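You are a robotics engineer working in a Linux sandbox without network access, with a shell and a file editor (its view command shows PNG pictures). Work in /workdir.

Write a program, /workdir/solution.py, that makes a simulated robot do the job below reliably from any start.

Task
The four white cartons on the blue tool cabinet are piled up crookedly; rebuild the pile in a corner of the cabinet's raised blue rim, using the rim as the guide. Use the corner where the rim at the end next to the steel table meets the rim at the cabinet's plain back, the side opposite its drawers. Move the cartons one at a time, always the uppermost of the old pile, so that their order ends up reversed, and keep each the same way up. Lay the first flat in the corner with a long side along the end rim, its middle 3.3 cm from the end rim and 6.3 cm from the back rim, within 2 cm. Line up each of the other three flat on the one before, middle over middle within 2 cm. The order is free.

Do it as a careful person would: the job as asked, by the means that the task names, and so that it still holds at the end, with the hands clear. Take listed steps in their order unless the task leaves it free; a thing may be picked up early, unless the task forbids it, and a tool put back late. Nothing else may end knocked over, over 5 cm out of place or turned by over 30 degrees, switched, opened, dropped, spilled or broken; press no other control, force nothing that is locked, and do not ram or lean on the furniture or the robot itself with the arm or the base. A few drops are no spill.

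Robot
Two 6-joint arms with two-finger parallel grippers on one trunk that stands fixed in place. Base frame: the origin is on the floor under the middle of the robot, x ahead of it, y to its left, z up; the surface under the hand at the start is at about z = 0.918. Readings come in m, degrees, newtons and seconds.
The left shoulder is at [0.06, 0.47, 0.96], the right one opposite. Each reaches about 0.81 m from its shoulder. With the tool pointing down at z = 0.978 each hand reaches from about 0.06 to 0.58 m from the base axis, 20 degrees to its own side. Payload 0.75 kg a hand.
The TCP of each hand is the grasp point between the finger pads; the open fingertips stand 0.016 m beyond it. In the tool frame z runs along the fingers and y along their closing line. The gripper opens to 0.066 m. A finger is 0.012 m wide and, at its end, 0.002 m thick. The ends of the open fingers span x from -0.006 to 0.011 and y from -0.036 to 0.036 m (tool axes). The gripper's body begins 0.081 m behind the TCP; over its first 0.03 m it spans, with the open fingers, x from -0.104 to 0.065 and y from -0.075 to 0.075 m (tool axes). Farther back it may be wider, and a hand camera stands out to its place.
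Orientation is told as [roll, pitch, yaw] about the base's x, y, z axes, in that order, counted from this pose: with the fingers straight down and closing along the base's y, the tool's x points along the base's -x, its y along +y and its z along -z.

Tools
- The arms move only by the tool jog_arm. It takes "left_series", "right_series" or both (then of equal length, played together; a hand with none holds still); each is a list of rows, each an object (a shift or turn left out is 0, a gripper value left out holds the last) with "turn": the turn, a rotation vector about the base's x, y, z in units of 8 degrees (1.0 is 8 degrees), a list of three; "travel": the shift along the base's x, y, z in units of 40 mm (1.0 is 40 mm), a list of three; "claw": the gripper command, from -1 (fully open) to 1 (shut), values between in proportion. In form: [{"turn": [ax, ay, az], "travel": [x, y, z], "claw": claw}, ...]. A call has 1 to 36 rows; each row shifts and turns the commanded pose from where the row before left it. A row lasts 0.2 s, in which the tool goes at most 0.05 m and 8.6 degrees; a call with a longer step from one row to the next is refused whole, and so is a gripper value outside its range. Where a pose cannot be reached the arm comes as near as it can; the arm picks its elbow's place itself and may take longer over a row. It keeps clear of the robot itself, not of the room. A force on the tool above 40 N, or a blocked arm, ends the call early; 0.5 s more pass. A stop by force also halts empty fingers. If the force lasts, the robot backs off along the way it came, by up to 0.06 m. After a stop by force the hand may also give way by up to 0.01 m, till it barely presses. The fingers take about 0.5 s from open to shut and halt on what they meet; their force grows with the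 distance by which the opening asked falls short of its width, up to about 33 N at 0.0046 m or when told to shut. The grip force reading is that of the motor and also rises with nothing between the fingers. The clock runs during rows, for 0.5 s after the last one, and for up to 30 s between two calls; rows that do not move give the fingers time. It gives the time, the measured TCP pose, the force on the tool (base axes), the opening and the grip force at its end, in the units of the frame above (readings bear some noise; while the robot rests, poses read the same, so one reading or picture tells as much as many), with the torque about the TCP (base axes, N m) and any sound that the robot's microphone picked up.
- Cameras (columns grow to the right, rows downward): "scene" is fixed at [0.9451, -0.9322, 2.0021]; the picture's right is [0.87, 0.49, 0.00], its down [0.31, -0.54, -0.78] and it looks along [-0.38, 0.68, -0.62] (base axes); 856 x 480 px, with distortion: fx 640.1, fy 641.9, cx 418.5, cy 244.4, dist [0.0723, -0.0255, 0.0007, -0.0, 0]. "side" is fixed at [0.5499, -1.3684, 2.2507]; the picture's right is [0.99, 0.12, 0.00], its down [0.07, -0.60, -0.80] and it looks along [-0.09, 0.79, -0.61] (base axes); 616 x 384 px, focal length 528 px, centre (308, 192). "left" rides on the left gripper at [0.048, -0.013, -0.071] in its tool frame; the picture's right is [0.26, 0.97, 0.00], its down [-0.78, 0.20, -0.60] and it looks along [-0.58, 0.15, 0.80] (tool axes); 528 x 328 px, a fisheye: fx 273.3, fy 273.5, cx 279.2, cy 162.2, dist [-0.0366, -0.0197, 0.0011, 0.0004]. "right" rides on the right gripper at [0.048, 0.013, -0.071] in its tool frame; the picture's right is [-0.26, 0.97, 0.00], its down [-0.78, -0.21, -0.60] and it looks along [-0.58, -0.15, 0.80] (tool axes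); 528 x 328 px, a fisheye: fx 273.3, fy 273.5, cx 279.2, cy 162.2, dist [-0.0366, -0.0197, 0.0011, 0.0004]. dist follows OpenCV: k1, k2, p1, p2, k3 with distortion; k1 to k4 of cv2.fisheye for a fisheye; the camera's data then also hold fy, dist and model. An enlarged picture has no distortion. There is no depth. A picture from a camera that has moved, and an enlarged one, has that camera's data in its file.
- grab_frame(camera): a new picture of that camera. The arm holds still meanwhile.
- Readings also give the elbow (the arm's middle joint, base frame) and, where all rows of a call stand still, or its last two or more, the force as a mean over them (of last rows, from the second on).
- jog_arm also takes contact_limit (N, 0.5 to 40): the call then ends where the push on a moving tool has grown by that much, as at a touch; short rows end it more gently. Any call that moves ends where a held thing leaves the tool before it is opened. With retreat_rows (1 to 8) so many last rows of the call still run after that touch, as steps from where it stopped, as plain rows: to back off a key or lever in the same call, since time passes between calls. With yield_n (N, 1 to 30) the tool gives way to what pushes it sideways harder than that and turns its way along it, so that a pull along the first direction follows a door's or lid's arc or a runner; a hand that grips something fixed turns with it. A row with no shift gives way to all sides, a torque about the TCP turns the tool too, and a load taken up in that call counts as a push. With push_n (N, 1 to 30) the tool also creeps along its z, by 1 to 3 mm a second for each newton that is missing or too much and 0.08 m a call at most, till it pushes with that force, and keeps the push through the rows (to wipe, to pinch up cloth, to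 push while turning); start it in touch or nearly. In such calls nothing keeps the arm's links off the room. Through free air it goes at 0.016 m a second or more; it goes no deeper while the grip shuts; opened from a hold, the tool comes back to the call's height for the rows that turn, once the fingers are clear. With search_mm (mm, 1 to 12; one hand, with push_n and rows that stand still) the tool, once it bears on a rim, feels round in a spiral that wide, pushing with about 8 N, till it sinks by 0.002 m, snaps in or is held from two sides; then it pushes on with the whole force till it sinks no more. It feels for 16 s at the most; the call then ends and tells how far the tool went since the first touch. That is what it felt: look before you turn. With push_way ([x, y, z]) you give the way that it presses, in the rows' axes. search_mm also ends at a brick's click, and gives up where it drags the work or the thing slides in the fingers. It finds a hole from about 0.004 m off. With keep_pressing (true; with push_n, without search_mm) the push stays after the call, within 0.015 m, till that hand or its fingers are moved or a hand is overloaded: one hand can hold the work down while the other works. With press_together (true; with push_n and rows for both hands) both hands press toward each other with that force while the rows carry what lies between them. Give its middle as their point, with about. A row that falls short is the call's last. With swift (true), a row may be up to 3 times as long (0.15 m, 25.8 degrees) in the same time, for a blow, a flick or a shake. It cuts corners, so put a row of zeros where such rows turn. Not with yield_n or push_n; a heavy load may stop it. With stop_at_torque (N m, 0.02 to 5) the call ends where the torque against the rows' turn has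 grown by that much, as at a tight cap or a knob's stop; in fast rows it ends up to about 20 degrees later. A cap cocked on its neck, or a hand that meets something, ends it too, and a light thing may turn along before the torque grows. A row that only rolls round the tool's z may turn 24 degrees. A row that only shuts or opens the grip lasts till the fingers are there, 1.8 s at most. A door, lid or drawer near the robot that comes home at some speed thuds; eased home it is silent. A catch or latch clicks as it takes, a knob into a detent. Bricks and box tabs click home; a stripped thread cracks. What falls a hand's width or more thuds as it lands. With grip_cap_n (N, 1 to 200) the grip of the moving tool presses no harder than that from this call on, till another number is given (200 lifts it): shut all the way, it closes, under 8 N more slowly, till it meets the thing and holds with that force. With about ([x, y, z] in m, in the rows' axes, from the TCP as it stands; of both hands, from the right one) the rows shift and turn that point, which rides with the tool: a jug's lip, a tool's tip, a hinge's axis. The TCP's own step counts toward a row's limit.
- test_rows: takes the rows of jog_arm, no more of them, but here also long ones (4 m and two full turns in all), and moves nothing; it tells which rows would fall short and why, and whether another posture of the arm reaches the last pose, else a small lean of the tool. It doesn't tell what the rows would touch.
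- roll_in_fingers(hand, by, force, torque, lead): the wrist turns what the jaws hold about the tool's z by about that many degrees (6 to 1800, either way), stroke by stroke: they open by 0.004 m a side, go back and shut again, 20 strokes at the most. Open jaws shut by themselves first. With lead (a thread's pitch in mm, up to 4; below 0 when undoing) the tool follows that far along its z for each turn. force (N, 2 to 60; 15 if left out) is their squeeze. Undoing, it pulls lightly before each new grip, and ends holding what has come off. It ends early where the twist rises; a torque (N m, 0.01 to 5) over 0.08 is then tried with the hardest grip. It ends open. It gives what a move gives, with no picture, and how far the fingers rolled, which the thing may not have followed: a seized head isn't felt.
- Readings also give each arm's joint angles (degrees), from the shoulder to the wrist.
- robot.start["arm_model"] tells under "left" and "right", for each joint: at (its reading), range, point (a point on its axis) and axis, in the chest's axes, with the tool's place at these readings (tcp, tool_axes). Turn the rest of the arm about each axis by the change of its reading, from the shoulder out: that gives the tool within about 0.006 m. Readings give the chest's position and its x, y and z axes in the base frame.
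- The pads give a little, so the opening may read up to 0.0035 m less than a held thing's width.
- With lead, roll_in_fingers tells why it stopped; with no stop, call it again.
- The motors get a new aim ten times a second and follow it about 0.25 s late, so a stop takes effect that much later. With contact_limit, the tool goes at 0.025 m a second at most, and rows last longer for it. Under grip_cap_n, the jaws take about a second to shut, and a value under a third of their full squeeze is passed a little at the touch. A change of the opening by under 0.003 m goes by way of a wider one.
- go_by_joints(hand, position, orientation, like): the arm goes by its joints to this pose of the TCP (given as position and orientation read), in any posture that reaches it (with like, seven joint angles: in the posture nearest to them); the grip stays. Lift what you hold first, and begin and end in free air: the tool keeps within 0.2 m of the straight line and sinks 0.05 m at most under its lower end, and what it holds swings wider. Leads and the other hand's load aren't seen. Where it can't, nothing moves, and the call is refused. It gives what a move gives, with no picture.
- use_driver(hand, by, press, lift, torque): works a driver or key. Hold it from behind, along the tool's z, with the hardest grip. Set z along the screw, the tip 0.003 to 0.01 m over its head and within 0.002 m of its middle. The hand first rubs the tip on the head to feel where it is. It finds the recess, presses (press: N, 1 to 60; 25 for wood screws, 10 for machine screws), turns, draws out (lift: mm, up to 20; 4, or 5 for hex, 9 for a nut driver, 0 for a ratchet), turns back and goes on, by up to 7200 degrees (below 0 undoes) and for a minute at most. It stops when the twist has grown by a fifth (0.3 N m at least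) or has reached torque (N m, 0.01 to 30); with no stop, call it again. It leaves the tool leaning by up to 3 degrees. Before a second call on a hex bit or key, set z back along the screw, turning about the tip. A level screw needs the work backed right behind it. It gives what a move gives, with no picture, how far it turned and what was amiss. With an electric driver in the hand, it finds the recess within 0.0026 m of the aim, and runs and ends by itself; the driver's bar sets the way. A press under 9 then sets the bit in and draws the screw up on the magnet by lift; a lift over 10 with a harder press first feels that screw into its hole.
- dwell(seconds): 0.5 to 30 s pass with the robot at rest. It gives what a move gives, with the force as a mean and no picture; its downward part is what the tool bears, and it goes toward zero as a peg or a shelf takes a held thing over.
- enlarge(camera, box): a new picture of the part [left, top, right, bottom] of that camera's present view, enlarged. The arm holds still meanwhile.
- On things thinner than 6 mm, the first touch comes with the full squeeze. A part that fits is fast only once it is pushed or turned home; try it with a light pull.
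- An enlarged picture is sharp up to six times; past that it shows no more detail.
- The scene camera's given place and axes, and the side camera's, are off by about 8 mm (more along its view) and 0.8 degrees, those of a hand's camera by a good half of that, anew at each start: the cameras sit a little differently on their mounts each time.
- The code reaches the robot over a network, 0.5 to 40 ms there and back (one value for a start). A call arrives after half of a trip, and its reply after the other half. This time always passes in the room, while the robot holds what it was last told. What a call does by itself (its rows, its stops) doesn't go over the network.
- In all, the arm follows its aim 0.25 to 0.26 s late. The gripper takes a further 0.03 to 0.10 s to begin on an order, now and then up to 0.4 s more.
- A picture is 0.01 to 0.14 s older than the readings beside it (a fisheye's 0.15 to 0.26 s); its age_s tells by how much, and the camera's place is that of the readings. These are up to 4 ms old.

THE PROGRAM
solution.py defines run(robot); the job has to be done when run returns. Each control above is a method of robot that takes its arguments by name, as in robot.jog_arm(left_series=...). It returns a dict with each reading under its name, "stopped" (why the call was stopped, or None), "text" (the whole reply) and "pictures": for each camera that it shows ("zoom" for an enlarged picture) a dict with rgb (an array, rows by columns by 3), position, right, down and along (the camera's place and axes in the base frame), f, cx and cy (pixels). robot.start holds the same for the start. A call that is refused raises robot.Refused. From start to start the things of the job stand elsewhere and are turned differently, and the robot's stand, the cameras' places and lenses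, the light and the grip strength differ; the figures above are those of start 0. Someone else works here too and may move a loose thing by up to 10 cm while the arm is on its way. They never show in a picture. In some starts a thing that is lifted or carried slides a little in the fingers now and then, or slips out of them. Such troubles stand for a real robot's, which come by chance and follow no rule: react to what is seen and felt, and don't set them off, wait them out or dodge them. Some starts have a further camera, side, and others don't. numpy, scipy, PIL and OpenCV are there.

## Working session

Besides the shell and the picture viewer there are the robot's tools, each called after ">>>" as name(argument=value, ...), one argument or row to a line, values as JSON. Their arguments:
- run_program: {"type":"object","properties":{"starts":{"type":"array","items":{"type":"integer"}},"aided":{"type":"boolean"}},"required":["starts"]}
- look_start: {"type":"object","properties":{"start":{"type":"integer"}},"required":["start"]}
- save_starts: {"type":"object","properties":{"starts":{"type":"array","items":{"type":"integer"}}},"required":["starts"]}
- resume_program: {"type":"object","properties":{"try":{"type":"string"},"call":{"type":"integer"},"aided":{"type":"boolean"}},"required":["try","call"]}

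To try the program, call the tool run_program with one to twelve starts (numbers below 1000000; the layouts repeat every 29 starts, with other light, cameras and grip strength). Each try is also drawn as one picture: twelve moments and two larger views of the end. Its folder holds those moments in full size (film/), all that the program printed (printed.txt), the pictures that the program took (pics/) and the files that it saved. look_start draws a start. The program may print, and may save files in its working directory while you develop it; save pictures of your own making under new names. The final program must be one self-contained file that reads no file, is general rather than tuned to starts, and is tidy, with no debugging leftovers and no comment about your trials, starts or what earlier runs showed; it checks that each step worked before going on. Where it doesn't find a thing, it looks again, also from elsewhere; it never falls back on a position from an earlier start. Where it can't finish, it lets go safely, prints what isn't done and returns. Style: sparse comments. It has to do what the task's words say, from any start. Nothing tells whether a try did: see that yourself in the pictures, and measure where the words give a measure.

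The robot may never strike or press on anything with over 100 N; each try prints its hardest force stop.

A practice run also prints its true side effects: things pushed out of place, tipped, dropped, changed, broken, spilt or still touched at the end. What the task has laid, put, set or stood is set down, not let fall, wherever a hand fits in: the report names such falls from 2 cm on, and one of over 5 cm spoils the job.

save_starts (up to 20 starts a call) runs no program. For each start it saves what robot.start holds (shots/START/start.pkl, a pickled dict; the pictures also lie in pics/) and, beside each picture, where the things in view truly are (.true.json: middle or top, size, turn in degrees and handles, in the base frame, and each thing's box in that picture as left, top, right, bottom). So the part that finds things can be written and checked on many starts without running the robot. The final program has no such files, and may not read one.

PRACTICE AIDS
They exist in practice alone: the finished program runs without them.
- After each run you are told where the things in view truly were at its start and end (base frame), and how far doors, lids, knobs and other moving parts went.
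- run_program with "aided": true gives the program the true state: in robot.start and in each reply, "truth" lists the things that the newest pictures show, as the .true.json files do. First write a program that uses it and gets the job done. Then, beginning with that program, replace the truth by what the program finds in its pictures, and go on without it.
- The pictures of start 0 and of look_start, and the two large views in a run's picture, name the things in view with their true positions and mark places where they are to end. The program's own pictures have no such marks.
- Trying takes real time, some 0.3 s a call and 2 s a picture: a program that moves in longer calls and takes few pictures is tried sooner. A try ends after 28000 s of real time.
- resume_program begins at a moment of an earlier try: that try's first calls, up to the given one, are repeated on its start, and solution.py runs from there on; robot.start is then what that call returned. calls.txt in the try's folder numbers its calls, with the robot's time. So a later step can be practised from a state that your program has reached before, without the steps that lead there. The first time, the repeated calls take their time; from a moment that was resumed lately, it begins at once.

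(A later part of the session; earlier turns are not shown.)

>>> run_program(
  starts=[30,31,34,38,40,42,45,49,50,53],
  aided=true,
)

```text
start 30: the program ran to its end; ended at 268 s after 183 calls; force stops 0; side effects: none; picture: runs/012_start30/film.png
truly, at the start (base frame, m): white carton middle [0.545, 0.161, 1.03], turned -95.0 degrees; tool cabinet top top [0.55, 0.23, 0.89], turned 90.0 degrees; white carton middle [0.535, 0.166, 0.99], turned -74.0 degrees; white carton middle [0.546, 0.161, 0.95], turned -108.0 degrees; white carton middle [0.54, 0.161, 0.91], turned -90.0 degrees; spray cleaner trigger middle [0.39, -0.457, 1.143], turned to -0.0 degrees (shut 0.0, open 20.0); spray cleaner middle [0.39, -0.42, 1.053], turned 90.0 degrees; drain jug middle [0.54, -0.41, 0.99], turned 90.0 degrees; ink pad middle [0.385, -0.65, 0.926], turned 90.0 degrees; sponge middle [0.545, -0.575, 0.934]; batch record pad middle [0.535, -0.73, 0.921], turned 90.0 degrees
truly, at the end (base frame, m): white carton middle [0.394, -0.068, 0.91], turned -90.0 degrees; tool cabinet top top [0.55, 0.23, 0.89], turned 90.0 degrees; white carton middle [0.391, -0.068, 0.95], turned -90.0 degrees; white carton middle [0.397, -0.065, 0.99], turned -91.0 degrees; white carton middle [0.394, -0.068, 1.03], turned -90.0 degrees; spray cleaner trigger middle [0.39, -0.457, 1.143], turned to -0.0 degrees (shut 0.0, open 20.0); spray cleaner middle [0.39, -0.42, 1.053], turned 90.0 degrees
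truly, parts that move: spray cleaner trigger turns from 0 (shut) to 20 (open) degrees: -0 at the start, -0 to -0 on the way, -0 at the end; top tool cabinet drawer slides from 0 (shut) to 375 (open) mm: 0 at the start, 0 to 0 on the way, 0 at the end; second tool cabinet drawer slides from 0 (shut) to 375 (open) mm: 0 at the start, 0 to 0 on the way, 0 at the end; third tool cabinet drawer slides from 0 (shut) to 375 (open) mm: 0 at the start, 0 to 0 on the way, 0 at the end; fourth tool cabinet drawer slides from 0 (shut) to 375 (open) mm: 0 at the start, 0 to 0 on the way, 0 at the end
Looking again, since a carton has left the fingers.
Done: the four cartons are piled in the corner.

start 31: the program ran to its end; ended at 680 s after 396 calls; force stops 0; side effects: none; picture: runs/012_start31/film.png
truly, at the start (base frame, m): white carton middle [0.498, 0.09, 1.03], turned -95.0 degrees; tool cabinet top top [0.6, 0.23, 0.89], turned 90.0 degrees; white carton middle [0.488, 0.095, 0.99], turned -74.0 degrees; white carton middle [0.499, 0.09, 0.95], turned -108.0 degrees; white carton middle [0.493, 0.09, 0.91], turned -90.0 degrees; spray cleaner trigger middle [0.44, -0.457, 1.143], turned to -0.0 degrees (shut 0.0, open 20.0); spray cleaner middle [0.44, -0.42, 1.053], turned 90.0 degrees; ink pad middle [0.435, -0.65, 0.926], turned 90.0 degrees; drain jug middle [0.59, -0.41, 0.99], turned 90.0 degrees; sponge middle [0.595, -0.575, 0.934]; rubber stamp middle [0.44, -0.78, 0.957], turned 90.0 degrees
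truly, at the end (base frame, m): white carton middle [0.443, -0.07, 0.91], turned -89.0 degrees; tool cabinet top top [0.6, 0.23, 0.89], turned 90.0 degrees; white carton middle [0.441, -0.068, 0.95], turned -90.0 degrees; white carton middle [0.442, -0.07, 0.99], turned -91.0 degrees; white carton middle [0.442, -0.069, 1.03], turned -90.0 degrees; spray cleaner trigger middle [0.44, -0.457, 1.143], turned to -0.0 degrees (shut 0.0, open 20.0); spray cleaner middle [0.44, -0.42, 1.053], turned 90.0 degrees
truly, parts that move: spray cleaner trigger turns from 0 (shut) to 20 (open) degrees: -0 at the start, -0 to -0 on the way, -0 at the end; top tool cabinet drawer slides from 0 (shut) to 375 (open) mm: 0 at the start, 0 to 0 on the way, 0 at the end; second tool cabinet drawer slides from 0 (shut) to 375 (open) mm: 0 at the start, 0 to 0 on the way, 0 at the end; third tool cabinet drawer slides from 0 (shut) to 375 (open) mm: 0 at the start, 0 to 0 on the way, 0 at the end; fourth tool cabinet drawer slides from 0 (shut) to 375 (open) mm: 0 at the start, 0 to 0 on the way, 0 at the end
Looking again, since a carton has left the fingers.
Looking again, since a carton has left the fingers.
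Looking again, since a carton has left the fingers.
Looking again, since a carton is not where it was.
Looking again, since a carton has left the fingers.
Done: the four cartons are piled in the corner.

start 34: the program ran to its end; ended at 320 s after 217 calls; force stops 0; side effects: carton was dropped, not set down; picture: runs/012_start34/film.png
truly, at the start (base frame, m): white carton middle [0.495, -0.044, 1.03], turned -95.0 degrees; tool cabinet top top [0.5, 0.23, 0.89], turned 90.0 degrees; white carton middle [0.485, -0.039, 0.99], turned -74.0 degrees; white carton middle [0.496, -0.044, 0.95], turned -108.0 degrees; white carton middle [0.49, -0.044, 0.91], turned -90.0 degrees; spray cleaner middle [0.34, -0.42, 1.053], turned 90.0 degrees; drain jug middle [0.49, -0.41, 0.99], turned 90.0 degrees
truly, at the end (base frame, m): white carton middle [0.342, -0.07, 0.91], turned -90.0 degrees; tool cabinet top top [0.5, 0.23, 0.89], turned 90.0 degrees; white carton middle [0.344, -0.069, 0.95], turned -90.0 degrees; white carton middle [0.341, -0.07, 0.99], turned -90.0 degrees; white carton middle [0.341, -0.07, 1.03], turned -90.0 degrees; spray cleaner trigger middle [0.34, -0.457, 1.143], turned to -0.0 degrees (shut 0.0, open 20.0); spray cleaner middle [0.34, -0.42, 1.053], turned 90.0 degrees; drain jug middle [0.49, -0.41, 0.99], turned 90.0 degrees; ink pad middle [0.335, -0.65, 0.926], turned 90.0 degrees
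truly, parts that move: top tool cabinet drawer slides from 0 (shut) to 375 (open) mm: 0 at the start, 0 to 0 on the way, 0 at the end; second tool cabinet drawer slides from 0 (shut) to 375 (open) mm: 0 at the start, 0 to 0 on the way, 0 at the end; third tool cabinet drawer slides from 0 (shut) to 375 (open) mm: 0 at the start, 0 to 0 on the way, 0 at the end; main switch turns from 0 (shut) to 90 (open) degrees: 90 at the start, 90 to 90 on the way, 90 at the end; spray cleaner trigger turns from 0 (shut) to 20 (open) degrees: -0 at the start, -0 to -0 on the way, -0 at the end
Looking again, since a carton has left the fingers.
Looking again, since a carton has left the fingers.
Looking again, since a carton has left the fingers.
Done: the four cartons are piled in the corner.

start 38: the program ran to its end; ended at 530 s after 291 calls; force stops 0; side effects: none; picture: runs/012_start38/film.png
truly, at the start (base frame, m): white carton middle [0.545, 0.059, 1.03], turned -95.0 degrees; white carton middle [0.535, 0.064, 0.99], turned -74.0 degrees; white carton middle [0.546, 0.059, 0.95], turned -108.0 degrees; white carton middle [0.54, 0.059, 0.91], turned -90.0 degrees; spray cleaner trigger middle [0.39, -0.457, 1.143], turned to -0.0 degrees (shut 0.0, open 20.0); spray cleaner middle [0.39, -0.42, 1.053], turned 90.0 degrees
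truly, at the end (base frame, m): white carton middle [0.392, -0.071, 0.91], turned -89.0 degrees; tool cabinet top top [0.55, 0.23, 0.89], turned 90.0 degrees; white carton middle [0.389, -0.071, 0.95], turned -90.0 degrees; white carton middle [0.393, -0.069, 0.99], turned -90.0 degrees; white carton middle [0.394, -0.068, 1.03], turned -90.0 degrees; spray cleaner trigger middle [0.39, -0.457, 1.143], turned to -0.0 degrees (shut 0.0, open 20.0); spray cleaner middle [0.39, -0.42, 1.053], turned 90.0 degrees
truly, parts that move: spray cleaner trigger turns from 0 (shut) to 20 (open) degrees: -0 at the start, -0 to -0 on the way, -0 at the end; top tool cabinet drawer slides from 0 (shut) to 375 (open) mm: 0 at the start, 0 to 0 on the way, 0 at the end; second tool cabinet drawer slides from 0 (shut) to 375 (open) mm: 0 at the start, 0 to 0 on the way, 0 at the end; third tool cabinet drawer slides from 0 (shut) to 375 (open) mm: 0 at the start, 0 to 0 on the way, 0 at the end; fourth tool cabinet drawer slides from 0 (shut) to 375 (open) mm: 0 at the start, 0 to 0 on the way, 0 at the end
Looking again, since the left arm was stopped in row 8 (left hand): the held thing left the tool; the commanded pose is now the measured one.
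Looking again, since a carton has left the fingers.
Looking again, since a carton has left the fingers.
Looking again, since a carton has left the fingers.
Done: the four cartons are piled in the corner.

start 40: the program ran to its end; ended at 697 s after 436 calls; force stops 1, the hardest at 46 N; side effects: none; picture: runs/012_start40/film.png
truly, at the start (base frame, m): white carton middle [0.495, 0.061, 1.03], turned -95.0 degrees; tool cabinet top top [0.5, 0.28, 0.89], turned 90.0 degrees; white carton middle [0.485, 0.066, 0.99], turned -74.0 degrees; white carton middle [0.496, 0.061, 0.95], turned -108.0 degrees; white carton middle [0.49, 0.061, 0.91], turned -90.0 degrees; spray cleaner trigger middle [0.34, -0.407, 1.143], turned to -0.0 degrees (shut 0.0, open 20.0); spray cleaner middle [0.34, -0.37, 1.053], turned 90.0 degrees; drain jug middle [0.49, -0.36, 0.99], turned 90.0 degrees; ink pad middle [0.335, -0.6, 0.926], turned 90.0 degrees; sponge middle [0.495, -0.525, 0.934]; rubber stamp middle [0.34, -0.73, 0.957], turned 90.0 degrees; batch record pad middle [0.485, -0.68, 0.921], turned 90.0 degrees; stop gate middle [0.572, -0.756, 0.981], turned to 0.0 degrees (shut 0.0, open 90.0)
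truly, at the end (base frame, m): white carton middle [0.342, -0.021, 0.91], turned 90.0 degrees; tool cabinet top top [0.5, 0.28, 0.89], turned 90.0 degrees; white carton middle [0.341, -0.019, 0.95], turned -91.0 degrees; white carton middle [0.342, -0.016, 0.99], turned -90.0 degrees; white carton middle [0.343, -0.017, 1.03], turned -90.0 degrees; spray cleaner trigger middle [0.34, -0.407, 1.143], turned to -0.0 degrees (shut 0.0, open 20.0); spray cleaner middle [0.34, -0.37, 1.053], turned 90.0 degrees; ink pad middle [0.335, -0.6, 0.926], turned 90.0 degrees; drain jug middle [0.49, -0.36, 0.99], turned 90.0 degrees
truly, parts that move: spray cleaner trigger turns from 0 (shut) to 20 (open) degrees: -0 at the start, -0 to -0 on the way, -0 at the end; stop gate turns from 0 (shut) to 90 (open) degrees: 0 at the start, 0 to 0 on the way, 0 at the end; top tool cabinet drawer slides from 0 (shut) to 375 (open) mm: 0 at the start, 0 to 0 on the way, 0 at the end; second tool cabinet drawer slides from 0 (shut) to 375 (open) mm: 0 at the start, 0 to 0 on the way, 0 at the end; third tool cabinet drawer slides from 0 (shut) to 375 (open) mm: 0 at the start, 0 to 0 on the way, 0 at the end; fourth tool cabinet drawer slides from 0 (shut) to 375 (open) mm: 0 at the start, 0 to 0 on the way, 0 at the end; main switch turns from 0 (shut) to 90 (open) degrees: 90 at the start, 90 to 90 on the way, 90 at the end
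Looking again, since a carton has left the fingers.
Looking again, since a carton has left the fingers.
Looking again, since the fingers do not line up with the carton.
Looking again, since the left arm was stopped in row 3 (left hand): the force on the tool passed its limit at 46 N (the readings are from after the stop); the commanded pose is now the measured one.
Looking again, since a carton has left the fingers.
Done: the four cartons are piled in the corner.

start 42: the program ran to its end; ended at 369 s after 238 calls; force stops 0; side effects: none; picture: runs/012_start42/film.png
truly, at the start (base frame, m): white carton middle [0.495, 0.123, 1.03], turned -95.0 degrees; tool cabinet top top [0.5, 0.23, 0.89], turned 90.0 degrees; white carton middle [0.485, 0.128, 0.99], turned -74.0 degrees; white carton middle [0.496, 0.123, 0.95], turned -108.0 degrees; white carton middle [0.49, 0.123, 0.91], turned -90.0 degrees; spray cleaner trigger middle [0.34, -0.457, 1.143], turned to -0.0 degrees (shut 0.0, open 20.0); spray cleaner middle [0.34, -0.42, 1.053], turned 90.0 degrees; drain jug middle [0.49, -0.41, 0.99], turned 90.0 degrees; ink pad middle [0.335, -0.65, 0.926], turned 90.0 degrees; sponge middle [0.495, -0.575, 0.934]; rubber stamp middle [0.34, -0.78, 0.957], turned 90.0 degrees; batch record pad middle [0.485, -0.73, 0.921], turned 90.0 degrees
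truly, at the end (base frame, m): white carton middle [0.343, -0.071, 0.91], turned -89.0 degrees; tool cabinet top top [0.5, 0.23, 0.89], turned 90.0 degrees; white carton middle [0.345, -0.074, 0.95], turned -89.0 degrees; white carton middle [0.344, -0.073, 0.99], turned -91.0 degrees; white carton middle [0.345, -0.076, 1.03], turned -90.0 degrees; spray cleaner trigger middle [0.34, -0.457, 1.143], turned to -0.0 degrees (shut 0.0, open 20.0); spray cleaner middle [0.34, -0.42, 1.053], turned 90.0 degrees; drain jug middle [0.49, -0.41, 0.99], turned 90.0 degrees; ink pad middle [0.335, -0.65, 0.926], turned 90.0 degrees
truly, parts that move: spray cleaner trigger turns from 0 (shut) to 20 (open) degrees: -0 at the start, -0 to -0 on the way, -0 at the end; top tool cabinet drawer slides from 0 (shut) to 375 (open) mm: 0 at the start, 0 to 0 on the way, 0 at the end; second tool cabinet drawer slides from 0 (shut) to 375 (open) mm: 0 at the start, 0 to 0 on the way, 0 at the end; third tool cabinet drawer slides from 0 (shut) to 375 (open) mm: 0 at the start, 0 to 0 on the way, 0 at the end; fourth tool cabinet drawer slides from 0 (shut) to 375 (open) mm: 0 at the start, 0 to 0 on the way, 0 at the end
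Looking again, since a carton has left the fingers.
Looking again, since a carton has left the fingers.
Looking again, since the carton is not seen between the fingers.
Done: the four cartons are piled in the corner.

start 45: the program ran to its end; ended at 813 s after 485 calls; force stops 2, the hardest at 40 N; side effects: carton was dropped, not set down; picture: runs/012_start45/film.png
truly, at the start (base frame, m): white carton middle [0.545, 0.046, 1.03], turned -95.0 degrees; tool cabinet top top [0.55, 0.23, 0.89], turned 90.0 degrees; white carton middle [0.535, 0.051, 0.99], turned -74.0 degrees; white carton middle [0.546, 0.046, 0.95], turned -108.0 degrees; white carton middle [0.54, 0.046, 0.91], turned -90.0 degrees; spray cleaner trigger middle [0.39, -0.457, 1.143], turned to -0.0 degrees (shut 0.0, open 20.0); spray cleaner middle [0.39, -0.42, 1.053], turned 90.0 degrees
truly, at the end (base frame, m): white carton middle [0.391, -0.072, 0.91], turned -90.0 degrees; tool cabinet top top [0.55, 0.23, 0.89], turned 90.0 degrees; white carton middle [0.393, -0.068, 0.95], turned -90.0 degrees; white carton middle [0.393, -0.066, 0.99], turned -89.0 degrees; white carton middle [0.394, -0.07, 1.03], turned -89.0 degrees; spray cleaner trigger middle [0.39, -0.457, 1.143], turned to -0.0 degrees (shut 0.0, open 20.0); spray cleaner middle [0.39, -0.42, 1.053], turned 90.0 degrees
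truly, parts that move: spray cleaner trigger turns from 0 (shut) to 20 (open) degrees: -0 at the start, -0 to -0 on the way, -0 at the end; top tool cabinet drawer slides from 0 (shut) to 375 (open) mm: 0 at the start, 0 to 0 on the way, 0 at the end; second tool cabinet drawer slides from 0 (shut) to 375 (open) mm: 0 at the start, 0 to 0 on the way, 0 at the end; third tool cabinet drawer slides from 0 (shut) to 375 (open) mm: 0 at the start, 0 to 0 on the way, 0 at the end; fourth tool cabinet drawer slides from 0 (shut) to 375 (open) mm: 0 at the start, 0 to 0 on the way, 0 at the end
Looking again, since a carton has left the fingers.
Looking again, since a carton has left the fingers.
Looking again, since a carton has left the fingers.
Looking again, since a carton has left the fingers.
Looking again, since the left arm was stopped in row 6 (left hand): the force on the tool passed its limit at 40 N (the readings are from after the stop); the commanded pose is now the measured one.
Looking again, since the left arm was stopped in row 3 (left hand): the force on the tool passed its limit at 40 N (the readings are from after the stop); the commanded pose is now the measured one.
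Done: the four cartons are piled in the corner.

start 49: the program ran to its end; ended at 933 s after 457 calls; force stops 0; side effects: carton was dropped, not set down; picture: runs/012_start49/film.png
truly, at the start (base frame, m): white carton middle [0.495, -0.047, 1.03], turned -95.0 degrees; tool cabinet top top [0.5, 0.23, 0.89], turned 90.0 degrees; white carton middle [0.485, -0.042, 0.99], turned -74.0 degrees; white carton middle [0.496, -0.047, 0.95], turned -108.0 degrees; white carton middle [0.49, -0.047, 0.91], turned -90.0 degrees; spray cleaner trigger middle [0.34, -0.457, 1.143], turned to -0.0 degrees (shut 0.0, open 20.0); spray cleaner middle [0.34, -0.42, 1.053], turned 90.0 degrees; drain jug middle [0.49, -0.41, 0.99], turned 90.0 degrees
truly, at the end (base frame, m): white carton middle [0.343, -0.069, 0.91], turned -89.0 degrees; tool cabinet top top [0.5, 0.23, 0.89], turned 90.0 degrees; white carton middle [0.345, -0.064, 0.95], turned -90.0 degrees; white carton middle [0.343, -0.066, 0.99], turned -90.0 degrees; white carton middle [0.342, -0.069, 1.03], turned -89.0 degrees; spray cleaner trigger middle [0.34, -0.457, 1.143], turned to -0.0 degrees (shut 0.0, open 20.0); spray cleaner middle [0.34, -0.42, 1.053], turned 90.0 degrees; drain jug middle [0.49, -0.41, 0.99], turned 90.0 degrees; ink pad middle [0.335, -0.65, 0.926], turned 90.0 degrees
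truly, parts that move: spray cleaner trigger turns from 0 (shut) to 20 (open) degrees: -0 at the start, -0 to -0 on the way, -0 at the end; top tool cabinet drawer slides from 0 (shut) to 375 (open) mm: 0 at the start, 0 to 0 on the way, 0 at the end; second tool cabinet drawer slides from 0 (shut) to 375 (open) mm: 0 at the start, 0 to 0 on the way, 0 at the end; third tool cabinet drawer slides from 0 (shut) to 375 (open) mm: 0 at the start, 0 to 0 on the way, 0 at the end; fourth tool cabinet drawer slides from 0 (shut) to 375 (open) mm: 0 at the start, 0 to 0 on the way, 0 at the end; main switch turns from 0 (shut) to 90 (open) degrees: 90 at the start, 90 to 90 on the way, 90 at the end
Looking again, since a carton has left the fingers.
Looking again, since a carton has left the fingers.
Looking again, since a carton is not where it was.
Looking again, since a carton has left the fingers.
Done: the four cartons are piled in the corner.

start 50: the program ran to its end; ended at 552 s after 295 calls; force stops 1, the hardest at 40 N; side effects: none; picture: runs/012_start50/film.png
truly, at the start (base frame, m): white carton middle [0.543, 0.14, 1.03], turned -95.0 degrees; tool cabinet top top [0.5, 0.28, 0.89], turned 90.0 degrees; white carton middle [0.533, 0.145, 0.99], turned -74.0 degrees; white carton middle [0.544, 0.14, 0.95], turned -108.0 degrees; white carton middle [0.538, 0.14, 0.91], turned -90.0 degrees; spray cleaner trigger middle [0.34, -0.407, 1.143], turned to -0.0 degrees (shut 0.0, open 20.0); spray cleaner middle [0.34, -0.37, 1.053], turned 90.0 degrees; ink pad middle [0.335, -0.6, 0.926], turned 90.0 degrees; drain jug middle [0.49, -0.36, 0.99], turned 90.0 degrees; sponge middle [0.495, -0.525, 0.934]; rubber stamp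 middle [0.34, -0.73, 0.957], turned 90.0 degrees; batch record pad middle [0.485, -0.68, 0.921], turned 90.0 degrees; stop gate middle [0.572, -0.756, 0.981], turned to 0.0 degrees (shut 0.0, open 90.0)
truly, at the end (base frame, m): white carton middle [0.344, -0.022, 0.91], turned -90.0 degrees; tool cabinet top top [0.5, 0.28, 0.89], turned 90.0 degrees; white carton middle [0.344, -0.019, 0.95], turned -90.0 degrees; white carton middle [0.343, -0.018, 0.99], turned -89.0 degrees; white carton middle [0.343, -0.018, 1.03], turned -90.0 degrees; spray cleaner trigger middle [0.34, -0.407, 1.143], turned to -0.0 degrees (shut 0.0, open 20.0); spray cleaner middle [0.34, -0.37, 1.053], turned 90.0 degrees; ink pad middle [0.335, -0.6, 0.926], turned 90.0 degrees; drain jug middle [0.49, -0.36, 0.99], turned 90.0 degrees
truly, parts that move: spray cleaner trigger turns from 0 (shut) to 20 (open) degrees: -0 at the start, -0 to -0 on the way, -0 at the end; stop gate turns from 0 (shut) to 90 (open) degrees: 0 at the start, 0 to 0 on the way, 0 at the end; top tool cabinet drawer slides from 0 (shut) to 375 (open) mm: 0 at the start, 0 to 0 on the way, 0 at the end; second tool cabinet drawer slides from 0 (shut) to 375 (open) mm: 0 at the start, 0 to 0 on the way, 0 at the end; third tool cabinet drawer slides from 0 (shut) to 375 (open) mm: 0 at the start, 0 to 0 on the way, 0 at the end; fourth tool cabinet drawer slides from 0 (shut) to 375 (open) mm: 0 at the start, 0 to 0 on the way, 0 at the end; main switch turns from 0 (shut) to 90 (open) degrees: 90 at the start, 90 to 90 on the way, 90 at the end
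Looking again, since a carton has left the fingers.
Looking again, since a carton has left the fingers.
Looking again, since a carton has left the fingers.
Looking again, since a carton has left the fingers.
Looking again, since the left arm was stopped in row 8 (left hand): the force on the tool passed its limit at 40 N (the readings are from after the stop); the commanded pose is now the measured one.
Done: the four cartons are piled in the corner.

start 53: the program ran to its end; ended at 610 s after 300 calls; force stops 0; side effects: none; picture: runs/012_start53/film.png
truly, at the start (base frame, m): white carton middle [0.495, 0.176, 1.03], turned -95.0 degrees; tool cabinet top top [0.5, 0.23, 0.89], turned 90.0 degrees; white carton middle [0.485, 0.181, 0.99], turned -74.0 degrees; white carton middle [0.496, 0.176, 0.95], turned -108.0 degrees; white carton middle [0.49, 0.176, 0.91], turned -90.0 degrees; spray cleaner trigger middle [0.34, -0.457, 1.143], turned to -0.0 degrees (shut 0.0, open 20.0); spray cleaner middle [0.34, -0.42, 1.053], turned 90.0 degrees; drain jug middle [0.49, -0.41, 0.99], turned 90.0 degrees; ink pad middle [0.335, -0.65, 0.926], turned 90.0 degrees; sponge middle [0.495, -0.575, 0.934]; rubber stamp middle [0.34, -0.78, 0.957], turned 90.0 degrees; batch record pad middle [0.485, -0.73, 0.921], turned 90.0 degrees
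truly, at the end (base frame, m): white carton middle [0.343, -0.071, 0.91], turned -91.0 degrees; tool cabinet top top [0.5, 0.23, 0.89], turned 90.0 degrees; white carton middle [0.341, -0.071, 0.95], turned -93.0 degrees; white carton middle [0.343, -0.07, 0.99], turned -90.0 degrees; white carton middle [0.344, -0.07, 1.03], turned -90.0 degrees; spray cleaner trigger middle [0.34, -0.457, 1.143], turned to -0.0 degrees (shut 0.0, open 20.0); spray cleaner middle [0.34, -0.42, 1.053], turned 90.0 degrees; drain jug middle [0.49, -0.41, 0.99], turned 90.0 degrees; ink pad middle [0.335, -0.65, 0.926], turned 90.0 degrees
truly, parts that move: spray cleaner trigger turns from 0 (shut) to 20 (open) degrees: -0 at the start, -0 to -0 on the way, -0 at the end; top tool cabinet drawer slides from 0 (shut) to 375 (open) mm: 0 at the start, 0 to 0 on the way, 0 at the end; second tool cabinet drawer slides from 0 (shut) to 375 (open) mm: 0 at the start, 0 to 0 on the way, 0 at the end; third tool cabinet drawer slides from 0 (shut) to 375 (open) mm: 0 at the start, 0 to 0 on the way, 0 at the end
Looking again, since a carton has left the fingers.
Looking again, since a carton has left the fingers.
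Looking again, since a carton has left the fingers.
Looking again, since a carton has left the fingers.
Done: the four cartons are piled in the corner.
```

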